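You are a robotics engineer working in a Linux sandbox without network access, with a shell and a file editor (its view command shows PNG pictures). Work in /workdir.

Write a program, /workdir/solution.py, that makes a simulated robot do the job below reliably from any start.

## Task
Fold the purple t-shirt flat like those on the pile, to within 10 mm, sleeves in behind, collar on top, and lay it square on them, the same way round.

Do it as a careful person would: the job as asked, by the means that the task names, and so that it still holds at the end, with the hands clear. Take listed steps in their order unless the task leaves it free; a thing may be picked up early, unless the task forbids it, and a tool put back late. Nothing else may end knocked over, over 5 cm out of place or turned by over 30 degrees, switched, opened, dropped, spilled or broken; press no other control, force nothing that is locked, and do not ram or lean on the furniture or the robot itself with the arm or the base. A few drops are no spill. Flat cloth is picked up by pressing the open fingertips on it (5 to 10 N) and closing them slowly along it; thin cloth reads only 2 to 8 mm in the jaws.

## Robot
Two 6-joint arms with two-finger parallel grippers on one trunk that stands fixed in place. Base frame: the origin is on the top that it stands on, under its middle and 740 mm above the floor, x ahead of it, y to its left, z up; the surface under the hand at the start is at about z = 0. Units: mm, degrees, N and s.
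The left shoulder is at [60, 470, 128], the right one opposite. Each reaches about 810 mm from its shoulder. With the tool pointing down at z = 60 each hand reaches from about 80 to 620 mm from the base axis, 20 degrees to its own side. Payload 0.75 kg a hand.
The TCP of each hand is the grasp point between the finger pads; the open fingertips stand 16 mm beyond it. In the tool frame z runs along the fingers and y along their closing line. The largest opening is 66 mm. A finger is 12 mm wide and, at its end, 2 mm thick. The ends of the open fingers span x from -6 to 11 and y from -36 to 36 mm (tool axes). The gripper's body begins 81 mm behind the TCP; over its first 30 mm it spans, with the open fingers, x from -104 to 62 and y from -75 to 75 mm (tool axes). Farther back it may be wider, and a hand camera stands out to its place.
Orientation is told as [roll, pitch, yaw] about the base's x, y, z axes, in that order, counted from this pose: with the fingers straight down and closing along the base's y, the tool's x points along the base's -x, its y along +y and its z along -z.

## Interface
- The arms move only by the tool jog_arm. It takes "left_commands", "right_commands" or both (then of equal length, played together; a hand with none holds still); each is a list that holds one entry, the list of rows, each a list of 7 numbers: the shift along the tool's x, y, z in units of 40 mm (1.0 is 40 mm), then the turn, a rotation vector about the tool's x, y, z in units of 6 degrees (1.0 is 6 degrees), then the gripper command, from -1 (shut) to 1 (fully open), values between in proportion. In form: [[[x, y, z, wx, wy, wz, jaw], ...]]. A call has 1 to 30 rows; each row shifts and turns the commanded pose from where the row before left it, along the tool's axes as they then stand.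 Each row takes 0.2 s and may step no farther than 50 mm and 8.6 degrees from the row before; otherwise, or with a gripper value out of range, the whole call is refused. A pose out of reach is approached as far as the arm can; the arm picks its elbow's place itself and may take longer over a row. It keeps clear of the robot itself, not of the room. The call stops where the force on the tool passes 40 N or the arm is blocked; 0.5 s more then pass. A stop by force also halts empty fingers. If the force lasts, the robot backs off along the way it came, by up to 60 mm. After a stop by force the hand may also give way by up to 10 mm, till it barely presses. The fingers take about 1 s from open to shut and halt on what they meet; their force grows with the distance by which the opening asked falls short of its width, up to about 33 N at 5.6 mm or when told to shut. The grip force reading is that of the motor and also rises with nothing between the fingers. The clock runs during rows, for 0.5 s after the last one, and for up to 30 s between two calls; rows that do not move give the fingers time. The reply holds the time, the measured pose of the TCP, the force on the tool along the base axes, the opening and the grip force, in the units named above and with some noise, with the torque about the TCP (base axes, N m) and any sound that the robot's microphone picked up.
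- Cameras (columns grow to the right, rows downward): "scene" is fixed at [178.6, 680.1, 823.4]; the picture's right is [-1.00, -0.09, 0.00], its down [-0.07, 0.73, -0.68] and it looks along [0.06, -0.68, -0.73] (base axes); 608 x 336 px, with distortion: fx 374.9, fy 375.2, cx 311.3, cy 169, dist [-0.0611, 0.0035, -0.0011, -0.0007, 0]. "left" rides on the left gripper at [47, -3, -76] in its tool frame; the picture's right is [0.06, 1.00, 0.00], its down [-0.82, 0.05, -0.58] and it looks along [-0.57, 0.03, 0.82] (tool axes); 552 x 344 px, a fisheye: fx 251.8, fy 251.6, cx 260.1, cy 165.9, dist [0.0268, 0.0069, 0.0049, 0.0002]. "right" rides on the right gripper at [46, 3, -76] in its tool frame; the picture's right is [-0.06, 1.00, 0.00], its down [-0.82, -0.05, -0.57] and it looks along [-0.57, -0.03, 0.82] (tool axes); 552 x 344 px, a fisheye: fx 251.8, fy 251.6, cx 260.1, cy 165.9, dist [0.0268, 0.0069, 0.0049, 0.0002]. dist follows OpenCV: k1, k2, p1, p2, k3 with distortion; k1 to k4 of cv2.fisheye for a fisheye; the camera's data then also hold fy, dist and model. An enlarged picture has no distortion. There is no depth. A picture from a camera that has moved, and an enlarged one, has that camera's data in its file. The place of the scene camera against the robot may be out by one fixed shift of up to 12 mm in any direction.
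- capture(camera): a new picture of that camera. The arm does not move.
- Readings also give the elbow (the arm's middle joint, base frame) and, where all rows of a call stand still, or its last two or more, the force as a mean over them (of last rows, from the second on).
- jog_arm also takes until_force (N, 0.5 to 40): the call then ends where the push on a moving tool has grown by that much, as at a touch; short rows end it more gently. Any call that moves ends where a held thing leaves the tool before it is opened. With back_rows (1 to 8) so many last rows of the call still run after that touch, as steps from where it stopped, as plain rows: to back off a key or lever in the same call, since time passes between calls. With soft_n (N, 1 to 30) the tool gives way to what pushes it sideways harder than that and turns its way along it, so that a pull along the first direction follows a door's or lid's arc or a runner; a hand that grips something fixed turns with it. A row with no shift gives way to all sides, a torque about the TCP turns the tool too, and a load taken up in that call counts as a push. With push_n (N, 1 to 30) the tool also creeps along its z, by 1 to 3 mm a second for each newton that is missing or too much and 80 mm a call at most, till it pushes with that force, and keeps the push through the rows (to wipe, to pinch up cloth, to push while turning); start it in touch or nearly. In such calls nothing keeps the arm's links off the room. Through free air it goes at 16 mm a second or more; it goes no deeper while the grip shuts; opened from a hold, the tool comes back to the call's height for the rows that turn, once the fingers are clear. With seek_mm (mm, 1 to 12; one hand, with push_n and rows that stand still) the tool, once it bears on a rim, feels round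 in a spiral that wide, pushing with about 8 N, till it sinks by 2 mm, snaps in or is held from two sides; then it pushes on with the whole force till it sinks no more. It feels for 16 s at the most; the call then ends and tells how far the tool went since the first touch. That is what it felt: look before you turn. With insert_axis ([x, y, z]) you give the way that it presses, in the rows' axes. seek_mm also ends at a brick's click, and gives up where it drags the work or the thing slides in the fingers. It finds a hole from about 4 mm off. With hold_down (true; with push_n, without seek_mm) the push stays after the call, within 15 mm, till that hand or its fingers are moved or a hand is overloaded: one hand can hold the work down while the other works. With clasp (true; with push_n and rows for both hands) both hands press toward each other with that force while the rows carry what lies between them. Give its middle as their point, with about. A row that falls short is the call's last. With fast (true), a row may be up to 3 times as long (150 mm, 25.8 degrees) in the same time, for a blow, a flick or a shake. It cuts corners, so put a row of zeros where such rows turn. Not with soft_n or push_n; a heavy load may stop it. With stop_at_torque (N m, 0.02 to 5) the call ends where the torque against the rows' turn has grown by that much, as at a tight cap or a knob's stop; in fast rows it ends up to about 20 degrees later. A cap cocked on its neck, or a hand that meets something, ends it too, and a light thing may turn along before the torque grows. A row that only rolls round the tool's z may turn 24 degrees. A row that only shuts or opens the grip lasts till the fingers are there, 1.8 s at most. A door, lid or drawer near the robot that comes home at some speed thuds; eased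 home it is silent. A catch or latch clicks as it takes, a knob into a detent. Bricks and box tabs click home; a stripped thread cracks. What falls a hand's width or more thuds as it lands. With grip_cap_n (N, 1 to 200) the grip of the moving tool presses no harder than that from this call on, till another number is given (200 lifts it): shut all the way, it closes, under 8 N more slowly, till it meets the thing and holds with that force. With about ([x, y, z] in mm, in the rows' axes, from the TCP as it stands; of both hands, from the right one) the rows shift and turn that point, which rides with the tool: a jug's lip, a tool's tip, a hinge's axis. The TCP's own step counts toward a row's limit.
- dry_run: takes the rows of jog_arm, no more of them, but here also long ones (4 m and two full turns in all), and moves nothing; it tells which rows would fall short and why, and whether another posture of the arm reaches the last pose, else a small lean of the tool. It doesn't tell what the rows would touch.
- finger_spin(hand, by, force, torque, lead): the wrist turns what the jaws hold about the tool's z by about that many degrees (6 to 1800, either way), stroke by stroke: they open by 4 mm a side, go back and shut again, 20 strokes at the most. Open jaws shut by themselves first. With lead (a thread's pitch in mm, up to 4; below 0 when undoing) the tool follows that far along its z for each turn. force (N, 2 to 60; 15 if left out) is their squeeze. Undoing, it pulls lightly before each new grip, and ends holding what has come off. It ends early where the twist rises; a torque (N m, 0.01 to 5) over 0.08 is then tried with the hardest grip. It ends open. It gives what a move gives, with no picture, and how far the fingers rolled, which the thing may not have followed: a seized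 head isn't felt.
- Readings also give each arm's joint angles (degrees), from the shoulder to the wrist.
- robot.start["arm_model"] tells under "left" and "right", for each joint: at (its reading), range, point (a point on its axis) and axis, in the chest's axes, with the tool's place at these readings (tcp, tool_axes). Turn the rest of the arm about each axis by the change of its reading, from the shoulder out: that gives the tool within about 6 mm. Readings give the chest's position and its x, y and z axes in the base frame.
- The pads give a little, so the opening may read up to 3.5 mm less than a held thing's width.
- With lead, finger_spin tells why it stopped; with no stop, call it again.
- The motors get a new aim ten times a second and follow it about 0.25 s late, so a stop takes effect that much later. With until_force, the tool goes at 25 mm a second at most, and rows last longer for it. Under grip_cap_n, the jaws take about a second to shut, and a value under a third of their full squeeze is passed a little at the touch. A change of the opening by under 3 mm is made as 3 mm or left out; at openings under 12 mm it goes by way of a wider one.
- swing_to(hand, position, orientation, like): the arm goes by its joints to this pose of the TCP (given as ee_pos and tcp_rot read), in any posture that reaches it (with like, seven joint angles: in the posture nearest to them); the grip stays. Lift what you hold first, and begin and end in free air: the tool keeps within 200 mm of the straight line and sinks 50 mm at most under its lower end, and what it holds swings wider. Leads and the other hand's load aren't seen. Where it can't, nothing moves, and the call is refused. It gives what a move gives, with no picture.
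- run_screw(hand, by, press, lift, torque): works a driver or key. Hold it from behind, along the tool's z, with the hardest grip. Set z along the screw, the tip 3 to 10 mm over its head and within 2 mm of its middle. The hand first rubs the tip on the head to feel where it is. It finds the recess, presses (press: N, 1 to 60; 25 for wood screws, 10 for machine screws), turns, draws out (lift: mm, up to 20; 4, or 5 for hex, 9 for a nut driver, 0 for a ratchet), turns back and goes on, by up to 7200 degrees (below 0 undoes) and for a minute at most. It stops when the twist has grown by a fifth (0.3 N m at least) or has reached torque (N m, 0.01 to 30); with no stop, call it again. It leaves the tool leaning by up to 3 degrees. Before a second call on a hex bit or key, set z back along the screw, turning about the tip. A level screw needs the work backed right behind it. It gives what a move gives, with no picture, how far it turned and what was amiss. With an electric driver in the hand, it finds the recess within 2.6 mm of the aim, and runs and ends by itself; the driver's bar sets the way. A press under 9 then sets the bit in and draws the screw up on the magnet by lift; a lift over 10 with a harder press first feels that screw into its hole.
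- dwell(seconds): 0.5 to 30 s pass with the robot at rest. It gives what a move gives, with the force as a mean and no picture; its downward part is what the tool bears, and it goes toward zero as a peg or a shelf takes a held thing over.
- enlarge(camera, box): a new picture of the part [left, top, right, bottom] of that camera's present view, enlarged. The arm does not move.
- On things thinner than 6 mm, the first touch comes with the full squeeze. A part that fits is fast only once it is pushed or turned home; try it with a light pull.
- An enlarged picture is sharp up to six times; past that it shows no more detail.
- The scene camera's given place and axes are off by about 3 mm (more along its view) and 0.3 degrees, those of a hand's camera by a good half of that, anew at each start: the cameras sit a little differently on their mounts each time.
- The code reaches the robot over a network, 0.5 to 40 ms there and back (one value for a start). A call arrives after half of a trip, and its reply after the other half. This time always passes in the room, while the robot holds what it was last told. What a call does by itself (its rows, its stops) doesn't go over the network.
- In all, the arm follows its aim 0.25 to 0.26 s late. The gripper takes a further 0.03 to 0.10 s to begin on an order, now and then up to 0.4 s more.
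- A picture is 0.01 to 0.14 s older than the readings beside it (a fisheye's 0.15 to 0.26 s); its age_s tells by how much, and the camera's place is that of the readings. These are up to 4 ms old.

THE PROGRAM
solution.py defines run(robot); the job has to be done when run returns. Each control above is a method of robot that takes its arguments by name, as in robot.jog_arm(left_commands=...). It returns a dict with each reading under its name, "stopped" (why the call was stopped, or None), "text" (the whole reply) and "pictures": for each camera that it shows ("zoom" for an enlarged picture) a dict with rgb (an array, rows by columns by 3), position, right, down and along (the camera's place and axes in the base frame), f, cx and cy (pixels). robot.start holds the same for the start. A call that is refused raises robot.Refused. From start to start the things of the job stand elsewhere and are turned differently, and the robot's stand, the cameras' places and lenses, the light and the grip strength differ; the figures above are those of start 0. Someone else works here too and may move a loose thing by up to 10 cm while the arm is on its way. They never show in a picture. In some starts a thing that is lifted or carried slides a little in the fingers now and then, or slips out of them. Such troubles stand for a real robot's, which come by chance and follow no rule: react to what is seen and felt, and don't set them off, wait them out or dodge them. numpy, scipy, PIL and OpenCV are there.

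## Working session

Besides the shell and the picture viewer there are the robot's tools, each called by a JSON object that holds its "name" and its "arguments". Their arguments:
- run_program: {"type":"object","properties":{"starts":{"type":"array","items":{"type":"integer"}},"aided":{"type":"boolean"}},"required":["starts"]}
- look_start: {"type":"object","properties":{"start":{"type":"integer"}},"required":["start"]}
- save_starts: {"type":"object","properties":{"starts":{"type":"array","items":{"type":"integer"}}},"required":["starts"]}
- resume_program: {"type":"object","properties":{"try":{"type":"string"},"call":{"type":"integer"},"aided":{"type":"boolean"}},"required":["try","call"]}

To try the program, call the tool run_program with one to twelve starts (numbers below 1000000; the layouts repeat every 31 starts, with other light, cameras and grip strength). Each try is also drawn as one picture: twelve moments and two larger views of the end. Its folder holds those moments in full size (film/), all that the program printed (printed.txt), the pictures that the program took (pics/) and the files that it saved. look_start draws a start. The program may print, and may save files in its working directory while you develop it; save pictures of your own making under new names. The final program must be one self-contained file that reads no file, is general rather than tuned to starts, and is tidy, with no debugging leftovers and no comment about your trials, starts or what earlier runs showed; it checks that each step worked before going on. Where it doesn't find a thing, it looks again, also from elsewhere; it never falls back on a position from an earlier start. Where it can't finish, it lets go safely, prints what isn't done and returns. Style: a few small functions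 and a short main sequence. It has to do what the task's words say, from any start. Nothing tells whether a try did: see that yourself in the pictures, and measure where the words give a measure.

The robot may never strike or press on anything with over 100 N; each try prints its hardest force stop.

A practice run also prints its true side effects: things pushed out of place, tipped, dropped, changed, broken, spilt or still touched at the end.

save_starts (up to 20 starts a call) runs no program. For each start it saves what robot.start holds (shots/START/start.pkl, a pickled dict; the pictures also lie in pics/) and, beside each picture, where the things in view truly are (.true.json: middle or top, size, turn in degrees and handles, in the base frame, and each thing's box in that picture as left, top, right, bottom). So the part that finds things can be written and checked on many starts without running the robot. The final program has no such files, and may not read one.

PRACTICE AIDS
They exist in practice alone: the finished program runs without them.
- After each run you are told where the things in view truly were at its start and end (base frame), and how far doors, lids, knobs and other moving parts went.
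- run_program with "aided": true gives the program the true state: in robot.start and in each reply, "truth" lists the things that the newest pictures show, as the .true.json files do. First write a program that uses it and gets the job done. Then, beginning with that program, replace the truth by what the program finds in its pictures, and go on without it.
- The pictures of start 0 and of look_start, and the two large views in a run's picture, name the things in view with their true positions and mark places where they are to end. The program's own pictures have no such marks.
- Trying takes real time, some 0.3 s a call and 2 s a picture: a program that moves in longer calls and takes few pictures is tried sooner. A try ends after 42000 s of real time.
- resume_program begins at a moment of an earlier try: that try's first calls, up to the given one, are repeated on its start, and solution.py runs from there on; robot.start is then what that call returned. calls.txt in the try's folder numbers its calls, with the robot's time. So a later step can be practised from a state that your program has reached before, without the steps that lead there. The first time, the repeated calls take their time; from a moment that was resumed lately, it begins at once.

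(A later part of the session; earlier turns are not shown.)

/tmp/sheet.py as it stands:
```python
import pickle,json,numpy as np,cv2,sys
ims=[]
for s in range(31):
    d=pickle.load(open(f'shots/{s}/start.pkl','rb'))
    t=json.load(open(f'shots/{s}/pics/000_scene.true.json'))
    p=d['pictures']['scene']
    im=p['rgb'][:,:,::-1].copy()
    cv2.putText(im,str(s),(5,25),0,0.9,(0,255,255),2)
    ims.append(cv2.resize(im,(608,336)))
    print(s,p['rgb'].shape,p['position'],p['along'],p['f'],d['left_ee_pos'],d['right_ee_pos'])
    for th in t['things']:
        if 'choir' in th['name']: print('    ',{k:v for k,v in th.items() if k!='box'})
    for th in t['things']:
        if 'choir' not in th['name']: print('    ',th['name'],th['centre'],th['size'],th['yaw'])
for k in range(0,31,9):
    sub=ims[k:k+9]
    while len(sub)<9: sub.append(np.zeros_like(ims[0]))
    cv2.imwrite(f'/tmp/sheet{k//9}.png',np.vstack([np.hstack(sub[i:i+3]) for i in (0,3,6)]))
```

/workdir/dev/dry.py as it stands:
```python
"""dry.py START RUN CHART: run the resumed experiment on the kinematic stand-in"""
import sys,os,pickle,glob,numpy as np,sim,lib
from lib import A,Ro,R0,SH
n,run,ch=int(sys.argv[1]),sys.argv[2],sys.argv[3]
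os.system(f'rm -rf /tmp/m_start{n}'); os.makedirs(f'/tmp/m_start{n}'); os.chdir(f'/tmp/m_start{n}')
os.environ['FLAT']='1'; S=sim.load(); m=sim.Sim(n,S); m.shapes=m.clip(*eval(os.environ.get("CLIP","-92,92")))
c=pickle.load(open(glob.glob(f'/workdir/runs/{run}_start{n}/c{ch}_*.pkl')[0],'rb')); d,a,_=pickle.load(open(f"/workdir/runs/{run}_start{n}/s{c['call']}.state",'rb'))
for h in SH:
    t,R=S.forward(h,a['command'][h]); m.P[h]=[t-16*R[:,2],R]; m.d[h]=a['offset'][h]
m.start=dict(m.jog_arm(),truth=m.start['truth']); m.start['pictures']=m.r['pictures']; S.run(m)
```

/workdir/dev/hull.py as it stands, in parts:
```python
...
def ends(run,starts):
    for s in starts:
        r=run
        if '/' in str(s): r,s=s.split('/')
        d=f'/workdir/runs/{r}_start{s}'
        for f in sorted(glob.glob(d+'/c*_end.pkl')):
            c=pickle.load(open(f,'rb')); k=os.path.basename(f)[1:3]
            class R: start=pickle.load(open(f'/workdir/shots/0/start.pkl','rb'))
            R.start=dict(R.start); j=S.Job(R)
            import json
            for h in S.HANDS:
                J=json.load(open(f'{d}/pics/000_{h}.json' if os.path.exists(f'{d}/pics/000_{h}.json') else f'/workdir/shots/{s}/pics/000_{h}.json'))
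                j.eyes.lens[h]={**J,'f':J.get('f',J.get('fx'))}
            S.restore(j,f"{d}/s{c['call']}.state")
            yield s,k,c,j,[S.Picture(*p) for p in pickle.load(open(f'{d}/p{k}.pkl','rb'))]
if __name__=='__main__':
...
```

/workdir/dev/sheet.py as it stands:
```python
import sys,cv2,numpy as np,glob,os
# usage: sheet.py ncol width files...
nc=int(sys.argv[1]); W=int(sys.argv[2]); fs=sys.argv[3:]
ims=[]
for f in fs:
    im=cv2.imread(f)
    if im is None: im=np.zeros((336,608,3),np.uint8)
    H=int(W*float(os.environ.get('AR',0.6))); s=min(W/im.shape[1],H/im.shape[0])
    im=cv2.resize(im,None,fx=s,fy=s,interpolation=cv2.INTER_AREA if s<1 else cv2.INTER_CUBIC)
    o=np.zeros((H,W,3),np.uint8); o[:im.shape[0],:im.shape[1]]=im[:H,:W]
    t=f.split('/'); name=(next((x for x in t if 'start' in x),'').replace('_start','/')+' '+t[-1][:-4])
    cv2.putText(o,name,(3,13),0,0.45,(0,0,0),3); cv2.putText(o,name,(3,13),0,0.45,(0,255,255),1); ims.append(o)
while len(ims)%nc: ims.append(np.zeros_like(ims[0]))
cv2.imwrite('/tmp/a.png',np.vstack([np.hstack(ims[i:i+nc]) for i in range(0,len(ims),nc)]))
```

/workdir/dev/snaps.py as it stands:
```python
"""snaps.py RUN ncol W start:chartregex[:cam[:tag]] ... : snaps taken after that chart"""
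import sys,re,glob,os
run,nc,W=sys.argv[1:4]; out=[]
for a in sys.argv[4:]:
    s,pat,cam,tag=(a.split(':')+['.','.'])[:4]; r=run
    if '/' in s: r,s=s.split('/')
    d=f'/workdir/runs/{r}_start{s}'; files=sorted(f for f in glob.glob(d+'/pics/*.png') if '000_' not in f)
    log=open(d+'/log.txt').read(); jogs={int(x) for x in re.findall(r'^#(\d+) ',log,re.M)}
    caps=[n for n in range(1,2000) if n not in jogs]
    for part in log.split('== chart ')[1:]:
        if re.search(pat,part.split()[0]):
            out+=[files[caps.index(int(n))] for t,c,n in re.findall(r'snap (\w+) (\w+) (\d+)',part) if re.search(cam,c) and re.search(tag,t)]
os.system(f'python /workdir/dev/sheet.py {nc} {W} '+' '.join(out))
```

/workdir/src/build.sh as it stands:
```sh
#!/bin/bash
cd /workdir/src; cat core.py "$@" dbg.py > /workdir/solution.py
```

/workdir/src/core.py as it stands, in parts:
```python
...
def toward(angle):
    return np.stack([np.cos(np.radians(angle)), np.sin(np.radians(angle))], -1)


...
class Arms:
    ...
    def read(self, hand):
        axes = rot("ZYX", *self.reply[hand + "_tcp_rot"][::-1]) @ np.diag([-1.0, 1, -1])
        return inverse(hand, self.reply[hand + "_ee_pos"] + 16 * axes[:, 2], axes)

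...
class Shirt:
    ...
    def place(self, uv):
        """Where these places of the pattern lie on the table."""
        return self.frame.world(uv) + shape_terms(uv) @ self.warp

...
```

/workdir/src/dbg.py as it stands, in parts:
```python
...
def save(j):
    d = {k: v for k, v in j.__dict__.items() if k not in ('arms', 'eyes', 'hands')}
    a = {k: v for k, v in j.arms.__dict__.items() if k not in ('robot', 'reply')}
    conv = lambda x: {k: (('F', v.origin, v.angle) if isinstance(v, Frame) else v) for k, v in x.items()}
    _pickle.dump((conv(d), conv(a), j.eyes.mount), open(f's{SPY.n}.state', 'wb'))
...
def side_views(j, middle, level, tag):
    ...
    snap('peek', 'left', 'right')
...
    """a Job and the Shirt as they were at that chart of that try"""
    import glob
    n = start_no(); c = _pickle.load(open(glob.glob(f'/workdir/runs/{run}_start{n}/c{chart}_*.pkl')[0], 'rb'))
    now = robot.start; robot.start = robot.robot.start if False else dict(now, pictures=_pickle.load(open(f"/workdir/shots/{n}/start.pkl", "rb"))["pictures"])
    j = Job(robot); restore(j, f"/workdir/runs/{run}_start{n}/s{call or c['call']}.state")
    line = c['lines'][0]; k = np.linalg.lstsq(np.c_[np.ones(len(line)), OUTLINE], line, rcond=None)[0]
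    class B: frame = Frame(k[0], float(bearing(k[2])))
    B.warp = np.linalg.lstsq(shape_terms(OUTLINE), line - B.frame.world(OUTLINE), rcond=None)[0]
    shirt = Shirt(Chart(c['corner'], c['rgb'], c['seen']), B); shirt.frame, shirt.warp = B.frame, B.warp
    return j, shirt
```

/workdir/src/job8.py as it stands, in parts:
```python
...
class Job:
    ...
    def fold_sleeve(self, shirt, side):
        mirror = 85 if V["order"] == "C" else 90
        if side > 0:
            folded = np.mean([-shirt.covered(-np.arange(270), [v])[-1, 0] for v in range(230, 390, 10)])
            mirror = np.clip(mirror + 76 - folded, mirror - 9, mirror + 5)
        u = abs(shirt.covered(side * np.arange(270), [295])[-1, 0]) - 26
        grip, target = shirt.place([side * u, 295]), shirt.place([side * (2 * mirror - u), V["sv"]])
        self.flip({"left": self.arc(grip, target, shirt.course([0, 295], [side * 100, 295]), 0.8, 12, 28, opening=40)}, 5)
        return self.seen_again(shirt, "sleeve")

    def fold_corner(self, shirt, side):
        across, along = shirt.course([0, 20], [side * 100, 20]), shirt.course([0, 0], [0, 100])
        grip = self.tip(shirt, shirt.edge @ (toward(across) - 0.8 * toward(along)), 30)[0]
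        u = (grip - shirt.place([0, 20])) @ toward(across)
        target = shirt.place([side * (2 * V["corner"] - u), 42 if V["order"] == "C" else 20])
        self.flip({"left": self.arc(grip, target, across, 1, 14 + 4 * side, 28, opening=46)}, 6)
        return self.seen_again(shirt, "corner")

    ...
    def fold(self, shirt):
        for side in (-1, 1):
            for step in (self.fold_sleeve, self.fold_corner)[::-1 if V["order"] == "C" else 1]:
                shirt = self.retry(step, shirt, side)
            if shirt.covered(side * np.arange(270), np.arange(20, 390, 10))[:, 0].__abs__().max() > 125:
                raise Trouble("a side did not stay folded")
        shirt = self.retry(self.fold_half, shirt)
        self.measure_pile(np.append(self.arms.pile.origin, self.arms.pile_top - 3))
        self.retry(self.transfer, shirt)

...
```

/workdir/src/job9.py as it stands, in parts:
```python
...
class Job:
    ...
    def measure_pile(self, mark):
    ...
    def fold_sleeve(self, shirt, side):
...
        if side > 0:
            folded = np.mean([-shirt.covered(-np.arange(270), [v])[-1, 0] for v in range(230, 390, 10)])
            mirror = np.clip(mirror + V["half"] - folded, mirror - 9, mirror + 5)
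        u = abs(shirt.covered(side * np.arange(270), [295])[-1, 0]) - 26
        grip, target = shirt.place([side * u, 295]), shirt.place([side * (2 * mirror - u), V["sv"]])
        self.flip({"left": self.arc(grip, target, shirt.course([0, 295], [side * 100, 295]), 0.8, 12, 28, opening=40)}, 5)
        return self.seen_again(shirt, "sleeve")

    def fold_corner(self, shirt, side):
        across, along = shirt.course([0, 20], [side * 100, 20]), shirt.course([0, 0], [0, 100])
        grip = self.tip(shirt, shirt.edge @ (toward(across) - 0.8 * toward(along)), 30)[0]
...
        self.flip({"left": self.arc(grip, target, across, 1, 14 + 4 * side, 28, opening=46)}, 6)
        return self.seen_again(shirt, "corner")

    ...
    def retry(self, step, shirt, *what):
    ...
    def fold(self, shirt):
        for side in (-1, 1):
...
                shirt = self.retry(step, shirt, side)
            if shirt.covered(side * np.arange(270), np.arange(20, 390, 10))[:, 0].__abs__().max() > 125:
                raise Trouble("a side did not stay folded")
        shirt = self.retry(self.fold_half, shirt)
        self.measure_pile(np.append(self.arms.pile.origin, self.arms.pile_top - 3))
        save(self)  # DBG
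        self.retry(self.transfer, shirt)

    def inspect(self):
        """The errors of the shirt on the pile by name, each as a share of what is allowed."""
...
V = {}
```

{"name": "resume_program", "arguments": {"try": "018_start12", "call": 219, "aided": true}}

```text
start 12: the program ran to its end; ended at 450 s after 39 calls; force stops 0; side effects: none; picture: runs/022_start12/film.png
truly, at the start (base frame, mm): purple choir t-shirt middle [107.0, 166.0, 30.0], its own corners (two of the hem, then the upper outer ends) [[80.0, 190.0, 2.0], [111.0, 240.0, 2.0], [79.0, 213.0, 23.0], [139.0, 153.0, 1.0]], the middle of its top edge [163.0, 211.0, 3.0], 21% lying open; music book middle [557.0, -403.0, 24.0], turned -1.0 degrees; music book middle [558.0, -403.0, 8.0], turned -1.0 degrees; folded purple t-shirt middle [257.0, -259.0, 52.0], turned -67.0 degrees; folded purple t-shirt middle [256.0, -263.0, 31.0], turned -66.0 degrees; folded purple t-shirt middle [264.0, -264.0, 10.0], turned -69.0 degrees; stock box middle [630.0, 500.0, 28.0], turned -95.0 degrees
truly, at the end (base frame, mm): purple choir t-shirt middle [323.0, 172.0, 8.0], its own corners (two of the hem, then the upper outer ends) [[539.0, 170.0, 17.0], [522.0, 157.0, 13.0], [252.0, 221.0, 17.0], [238.0, 148.0, 23.0]], the middle of its top edge [128.0, 199.0, 3.0], 49% lying open; folded purple t-shirt middle [257.0, -259.0, 52.0], turned -67.0 degrees; folded purple t-shirt middle [256.0, -263.0, 31.0], turned -66.0 degrees; folded purple t-shirt middle [264.0, -264.0, 10.0], turned -69.0 degrees; music book middle [557.0, -403.0, 24.0], turned -1.0 degrees; music book middle [558.0, -403.0, 8.0], turned -1.0 degrees
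```

```bash
cd /workdir; grep -E "^profile|^lag|rise<slide|Err|Trace" runs/022_start12/log.txt | cut -c1-200; cd dev; NOL=1 python charts.py 022 0.95 6 80,570,40,340 018/12:13_ 12:slide
```

```text
lag {'left': array([ 0.4, -1.4,  2.8])}
#3 rise<slide t=386.8 dt=1.9 real=17 | l p=[358, 200, 122] F=[0, 0, -3] gap=59.8
profile (66, 190, -26) [[82, 78, 84, 86, 87, 87, 82], [88, 94, 99, 94, 93, 93, 89]]
lag {'left': array([-1.5, -0.8,  4.6])}
#10 rise<slide t=399.1 dt=2.0 real=16 | l p=[332, 100, 123] F=[0, 2, -1] gap=59.8
profile (-48, 190, -22) [[82, 83, 90, 95, 96, 93, 91], [88, 94, 101, 97, 94, 88, 83]]
lag {'left': array([ 0.9, -2. ,  1.4])}
#19 rise<slide t=416.6 dt=2.0 real=14 | l p=[207, 231, 127] F=[1, 0, -1] gap=59.8
profile (58, 345, -18) [[82, 83, 90, 97, 96, 96, 93], [83, 87, 97, 90, 82, 80, 76]]
lag {'left': array([ 1.2, -0.8,  1.8])}
#28 rise<slide t=432.1 dt=2.0 real=17 | l p=[185, 131, 126] F=[0, 1, -3] gap=59.8
profile (-48, 345, -18) [[82, 83, 93, 101, 105, 106, 106], [88, 96, 97, 90, 80, 69, 64]]
lag {'left': array([-0.3, -0.6,  1.5])}
#35 rise<slide t=444.9 dt=2.0 real=16 | l p=[212, 247, 131] F=[-1, 0, -2] gap=59.8
profile (40, 345, 18) [[84, 87, 95, 99, 102, 104, 99], [85, 92, 97, 92, 88, 82, 76]]
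```

View /tmp/a.png

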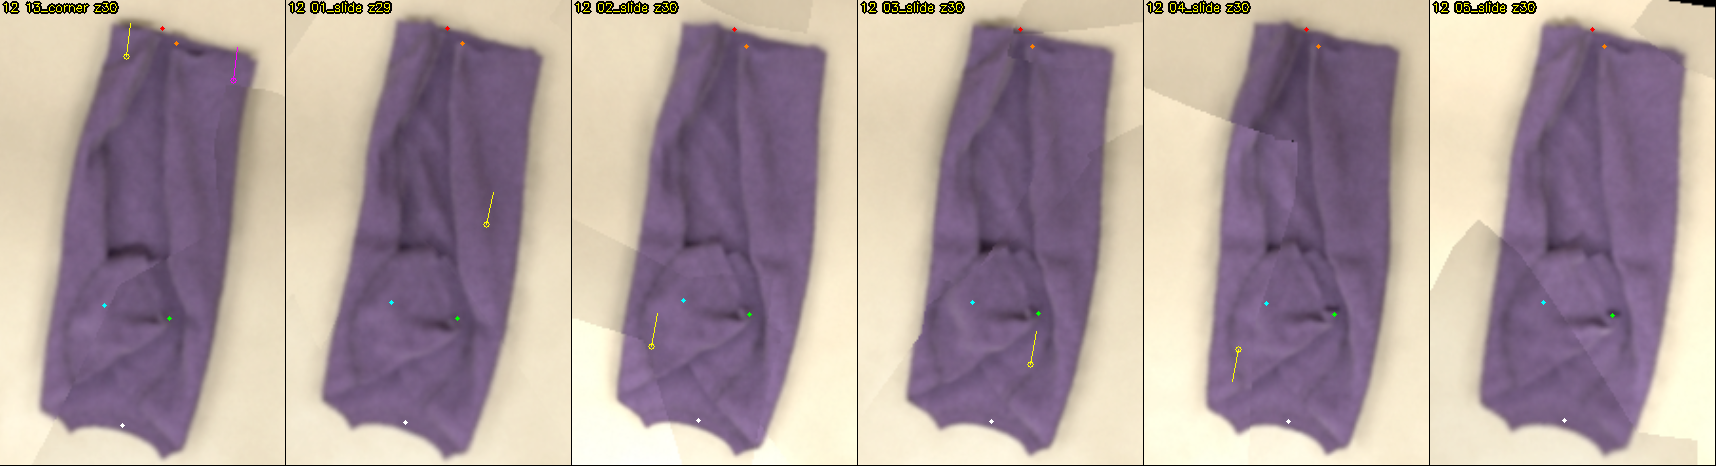

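```bash
cd /workdir/src; python - <<'EOF'
s=open('job9.py').read()
s=s.replace('''        mirror = 85 if V["order"] == "C" else 90
''','''        mirror = V["mirror"]
''').replace("mirror + 76 - folded","mirror + V[\"half\"] - folded")
s=s.replace('''        u = (grip - shirt.place([0, 20])) @ toward(across)
        target = shirt.place([side * (2 * V["corner"] - u), 42 if V["order"] == "C" else 20])
''','''        target = shirt.place([side * (2 * V["corner"] - 136), 20])
''')
s=s.replace('''for step in (self.fold_sleeve, self.fold_corner)[::-1 if V["order"] == "C" else 1]:''','''for step in (self.fold_sleeve, self.fold_corner):''')
s=s.replace('''        self.measure_pile(np.append(self.arms.pile.origin, self.arms.pile_top - 3))
        self.retry(self.transfer, shirt)''','''        self.measure_pile(np.append(self.arms.pile.origin, self.arms.pile_top - 3))
        save(self)  # DBG
        self.retry(self.transfer, shirt)''')
open('job9.py','w').write(s)
d=open('dbg.py').read()
d=d.replace("def resumed(robot, run, chart):","def resumed(robot, run, chart, call=None):").replace("""s{c['call']}.state")
    line""","""s{call or c['call']}.state")
    line""")
open('dbg.py','w').write(d)
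EOF
grep -n "def fold_corner" -A8 job7.py | cut -c1-170
cat > x5.py <<'EOF'


def job(robot):
    V.update(mirror=88, half=80, sv=272, corner=64, hem=414, margin=84)
    print(V)
    j, shirt = resumed(robot, "018", "09")
    j.fold(shirt)
    print("ERRORS", {k: round(float(v), 2) for k, v in j.inspect().items()})
    side_views(j, j.arms.pile.origin, j.arms.pile_top + 10, "side")
EOF
./build.sh hands.py job9.py x5.py; cd ../dev; sed -i 's/m.shapes=m.clip(-92,92)/m.shapes=m.clip(*eval(os.environ.get("CLIP","-92,92")))/' dry.py; CLIP=-300,300 python dry.py 12 018 09; grep -E "Err|Trace|TROU|touch |sim|ERRORS" /tmp/m_start12/log.txt | cut -c1-260
```

```text
328:    def fold_corner(self, shirt, side):
329-        across, along = shirt.course([0, 20], [side * 100, 20]), shirt.course([0, 0], [0, 100])
330-        grip = self.tip(shirt, shirt.edge @ (toward(across) - 0.8 * toward(along)), 30)[0]
331-        target = shirt.place([side * (2 * V["corner"] - 135), 20])
332-        self.flip({"left": self.arc(grip, target, across, V["ctop"], 14 + 4 * side, V["clean"], opening=46)}, 6)
333-        return self.seen_again(shirt, "corner")
334-
335-    def fold_half(self, shirt):
336-        left, right = shirt.covered(np.arange(-130, 131), [25])[[-1, 0], 0]
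touch 8 {'left': (array([174.,  -4.]), -106, array([259., 216.,  19.,   0.]), array([-36.,   2., 133., -36.,  43.,   6.]))}
touch 32 {'left': (array([436.,  -4.]), -111, array([492., 129.,  17.,   0.]), array([-37.,  31.,  85.,  -5.,  41., -13.]))}
touch 5 {'left': (array([292., 405.]), 71, array([230., 161.,  19.,   0.]), array([-70.,  23., 101.,  16.,  77., -57.]))}
touch 43 {'left': (array([526., 250.]), 71, array([483., 116.,  25.,   0.]), array([-48.,  49.,  52.,  23.,  81., -33.]))}
touch 123 {'left': (array([503., 193.]), -19, array([170., 316.,  29.,   0.]), array([ -43.,  -20.,  149.,  -14.,   52., -105.])), 'right': (array([455.,  55.]), -19, array([121., 166.,  29.,   0.]), array([ 89.,  48.,  53., -19.,  55.,  26.]))}
touch 141 {'left': (array([295., 239.]), 341, array([ 169., -242.,   78.,   42.]), array([ -76.,   49.,   57.,  -45.,   27., -157.])), 'right': (array([264., 150.]), 341, array([ 209., -334.,   78.,   42.]), array([   2.,  -24.,  151.,   44.,   69., -134.]))}
ERRORS {'width': 1.6, 'length': 1.98, 'place': 0.77, 'squareness': 0.1, 'height': 0.0, 'collar': 0.01, 'turn': 0.04}
```

{"name": "resume_program", "arguments": {"try": "018_start12", "call": 171, "aided": true}}

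```text
start 12: the program ran to its end; ended at 461 s after 96 calls; force stops 0; side effects: none; picture: runs/023_start12/film.png
truly, at the start (base frame, mm): purple choir t-shirt middle [107.0, 166.0, 30.0], its own corners (two of the hem, then the upper outer ends) [[80.0, 190.0, 2.0], [111.0, 240.0, 2.0], [79.0, 213.0, 23.0], [139.0, 153.0, 1.0]], the middle of its top edge [163.0, 211.0, 3.0], 21% lying open; music book middle [557.0, -403.0, 24.0], turned -1.0 degrees; music book middle [558.0, -403.0, 8.0], turned -1.0 degrees; folded purple t-shirt middle [257.0, -259.0, 52.0], turned -67.0 degrees; folded purple t-shirt middle [256.0, -263.0, 31.0], turned -66.0 degrees; folded purple t-shirt middle [264.0, -264.0, 10.0], turned -69.0 degrees; stock box middle [630.0, 500.0, 28.0], turned -95.0 degrees
truly, at the end (base frame, mm): purple choir t-shirt middle [270.0, -274.0, 79.0], its own corners (two of the hem, then the upper outer ends) [[295.0, -173.0, 64.0], [335.0, -274.0, 66.0], [286.0, -226.0, 88.0], [357.0, -189.0, 60.0]], the middle of its top edge [377.0, -256.0, 67.0], 27% lying open; folded purple t-shirt middle [257.0, -259.0, 52.0], turned -67.0 degrees; folded purple t-shirt middle [256.0, -263.0, 31.0], turned -66.0 degrees; folded purple t-shirt middle [264.0, -264.0, 10.0], turned -69.0 degrees; music book middle [557.0, -403.0, 24.0], turned -1.0 degrees; music book middle [558.0, -403.0, 8.0], turned -1.0 degrees; stock box middle [630.0, 500.0, 28.0], turned -95.0 degrees
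```

```bash
cd /workdir; grep -E "^profile|^package|JUDGE|TROUBLE|Err|Trace|== chart|transfer|pinch<" runs/023_start12/log.txt | cut -c1-170; ls runs/023_start12/*.state; cd dev; NC=1 python tri.py 023/12; cp /tmp/a.png /tmp/b.png; python - <<'EOF'
import cv2,os,numpy as np
os.system('cd /workdir/dev; NOL=1 python charts.py 023 0.7 4 60,580,-70,470 "12:sleeve|corner"'); a=cv2.imread('/tmp/a.png'); os.system('cd /workdir/dev; python snaps.py 023 4 380 12:end:.:side 12:pile:.:held'); c=cv2.imread('/tmp/a.png'); b=cv2.imread('/tmp/b.png')
W=max(a.shape[1],c.shape[1]); L=np.vstack([np.pad(x,((0,0),(0,W-x.shape[1]),(0,0))) for x in (a,c)]); H=max(len(L),len(b))
cv2.imwrite('/tmp/a.png',np.hstack([np.pad(x,((0,H-len(x)),(0,0),(0,0))) for x in (L,b)]))
EOF
```

```text
#1 touch<pinch<carry<flip t=300.6 dt=3.7 real=2 | l p=[171, -36, 51] F=[0, -1, 1] gap=39.5
#2 touch<pinch<carry<flip t=301.8 dt=1.2 real=2 | l p=[170, -38, 18] F=[0, 0, 3] gap=39.5
#3 pinch<carry<flip<fold_sleeve t=303.9 dt=2.1 real=13 | l p=[172, -28, 18] F=[1, -7, 12] gap=3.1
== chart 01_sleeve after call 11 {'centre': [317.0, 192.0, 5.0], 'top_z': 27.0, 'own_corners': [[570.0, 259.0, 2.0], [475.0, -23.0, 9.0], [262.0, 243.0, 23.0], [275.0, 42
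profile [[180, 152, 130, 113, 101, 90, 81], [159, 157, 156, 156, 222, 220, 150]]
#12 touch<pinch<carry<flip t=318.2 dt=4.6 real=2 | l p=[449, -29, 59] F=[0, -1, 2] gap=47.6
#13 touch<pinch<carry<flip t=319.5 dt=1.3 real=2 | l p=[449, -32, 25] F=[0, -2, 4] gap=47.6
#14 pinch<carry<flip<fold_corner t=321.6 dt=2.1 real=10 | l p=[455, -19, 24] F=[4, -7, 11] gap=2.4
== chart 02_corner after call 22 {'centre': [322.0, 204.0, 6.0], 'top_z': 33.0, 'own_corners': [[571.0, 263.0, 2.0], [532.0, 156.0, 13.0], [265.0, 243.0, 21.0], [275.0, 4
profile [[70, 69, 69, 67, 67, 65, 72], [159, 158, 155, 156, 222, 218, 151]]
#23 touch<pinch<carry<flip t=336.3 dt=4.3 real=2 | l p=[303, 400, 59] F=[0, 1, 1] gap=41.6
#24 touch<pinch<carry<flip t=337.6 dt=1.3 real=3 | l p=[304, 400, 18] F=[-2, 0, 11] gap=41.6
#25 pinch<carry<flip<fold_sleeve t=339.8 dt=2.2 real=14 | l p=[305, 386, 18] F=[-2, 6, 32] gap=5.6
== chart 03_sleeve after call 33 {'centre': [318.0, 174.0, 8.0], 'top_z': 30.0, 'own_corners': [[561.0, 248.0, 15.0], [524.0, 160.0, 12.0], [263.0, 218.0, 19.0], [246.0, 
profile [[48, 49, 49, 56, 62, 67, 67], [163, 153, 137, 120, 110, 103, 93]]
#34 touch<pinch<carry<flip t=356.0 dt=6.9 real=4 | l p=[521, 235, 190] F=[1, -1, 2] gap=47.9
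#35 touch<pinch<carry<flip t=358.2 dt=2.2 real=1 | l p=[539, 249, 60] F=[0, -2, 2] gap=45.1
#36 touch<pinch<carry<flip t=359.5 dt=1.3 real=4 | l p=[540, 250, 22] F=[1, 0, 3] gap=45.1
#37 pinch<carry<flip<fold_corner t=362.2 dt=2.7 real=14 | l p=[541, 231, 21] F=[-4, 3, 11] gap=3.1
== chart 04_corner after call 47 {'centre': [319.0, 166.0, 10.0], 'top_z': 35.0, 'own_corners': [[511.0, 90.0, 24.0], [529.0, 164.0, 6.0], [265.0, 220.0, 18.0], [248.0, 1
profile [[41, 43, 44, 49, 56, 61, 64], [71, 81, 84, 92, 98, 100, 91]]
#48 touch<pinch<carry<flip t=378.8 dt=4.9 real=3 | l p=[525, 170, 53] F=[1, -1, 3] gap=44.1 | r p=[508, 82, 42] F=[-8, -7, 0] gap=44.4
#49 touch<pinch<carry<flip t=380.1 dt=1.3 real=5 | l p=[528, 170, 14] F=[-4, 3, 6] gap=44.1 | r p=[509, 88, 23] F=[1, 1, 2] gap=44.4
#50 pinch<carry<flip<fold_half t=382.3 dt=2.2 real=15 | l p=[520, 163, 14] F=[5, -2, 9] gap=7.0 | r p=[497, 88, 17] F=[7, 7, 5] gap=8.4
== chart 05_half after call 58 {'centre': [236.0, 180.0, 15.0], 'top_z': 47.0, 'own_corners': [[112.0, 166.0, 8.0], [144.0, 218.0, 15.0], [268.0, 222.0, 18.0], [242.0, 14
== chart 06_pile after call 66 {'centre': [236.0, 180.0, 15.0], 'top_z': 47.0, 'own_corners': [[112.0, 166.0, 8.0], [144.0, 218.0, 15.0], [268.0, 222.0, 18.0], [242.0, 14
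package Frame(origin=array([222.2, 198. ]), angle=np.float64(164.1426343807752)) [172.2 213. ] -69.87199528118693 81.02798211322941
#67 touch<pinch<carry<transfer t=414.5 dt=5.7 real=5 | l p=[328, 202, 60] F=[0, 0, 2] gap=46.9 | r p=[305, 133, 50] F=[0, 1, 2] gap=47.6
#68 touch<pinch<carry<transfer t=415.9 dt=1.4 real=13 | l p=[328, 202, 21] F=[0, 0, 7] gap=46.9 | r p=[304, 137, 27] F=[1, 0, 4] gap=47.6
#69 pinch<carry<transfer<retry t=418.0 dt=2.1 real=35 | l p=[311, 206, 16] F=[5, -2, 11] gap=2.8 | r p=[294, 143, 25] F=[3, 2, 8] gap=8.8
#72 carry<transfer<retry t=424.2 dt=6.2 real=56 | l p=[166, -251, 88] F=[-1, 6, 1] gap=2.4 | r p=[198, -329, 99] F=[3, 3, 2] gap=7.0
#75 rise<release<transfer<retry t=426.7 dt=2.5 real=25 | l p=[136, -263, 183] F=[0, -1, -2] gap=30.4 | r p=[168, -342, 214] F=[-1, 0, -2] gap=29.7
== chart 07_end after call 91 {'centre': [270.0, -274.0, 79.0], 'top_z': 107.0, 'own_corners': [[295.0, -173.0, 64.0], [335.0, -274.0, 66.0], [286.0, -226.0, 88.0], [357.
JUDGE no print 5989
runs/023_start12/s11.state
runs/023_start12/s22.state
runs/023_start12/s33.state
runs/023_start12/s47.state
runs/023_start12/s58.state
runs/023_start12/s66.state
runs/023_start12/s91.state
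```

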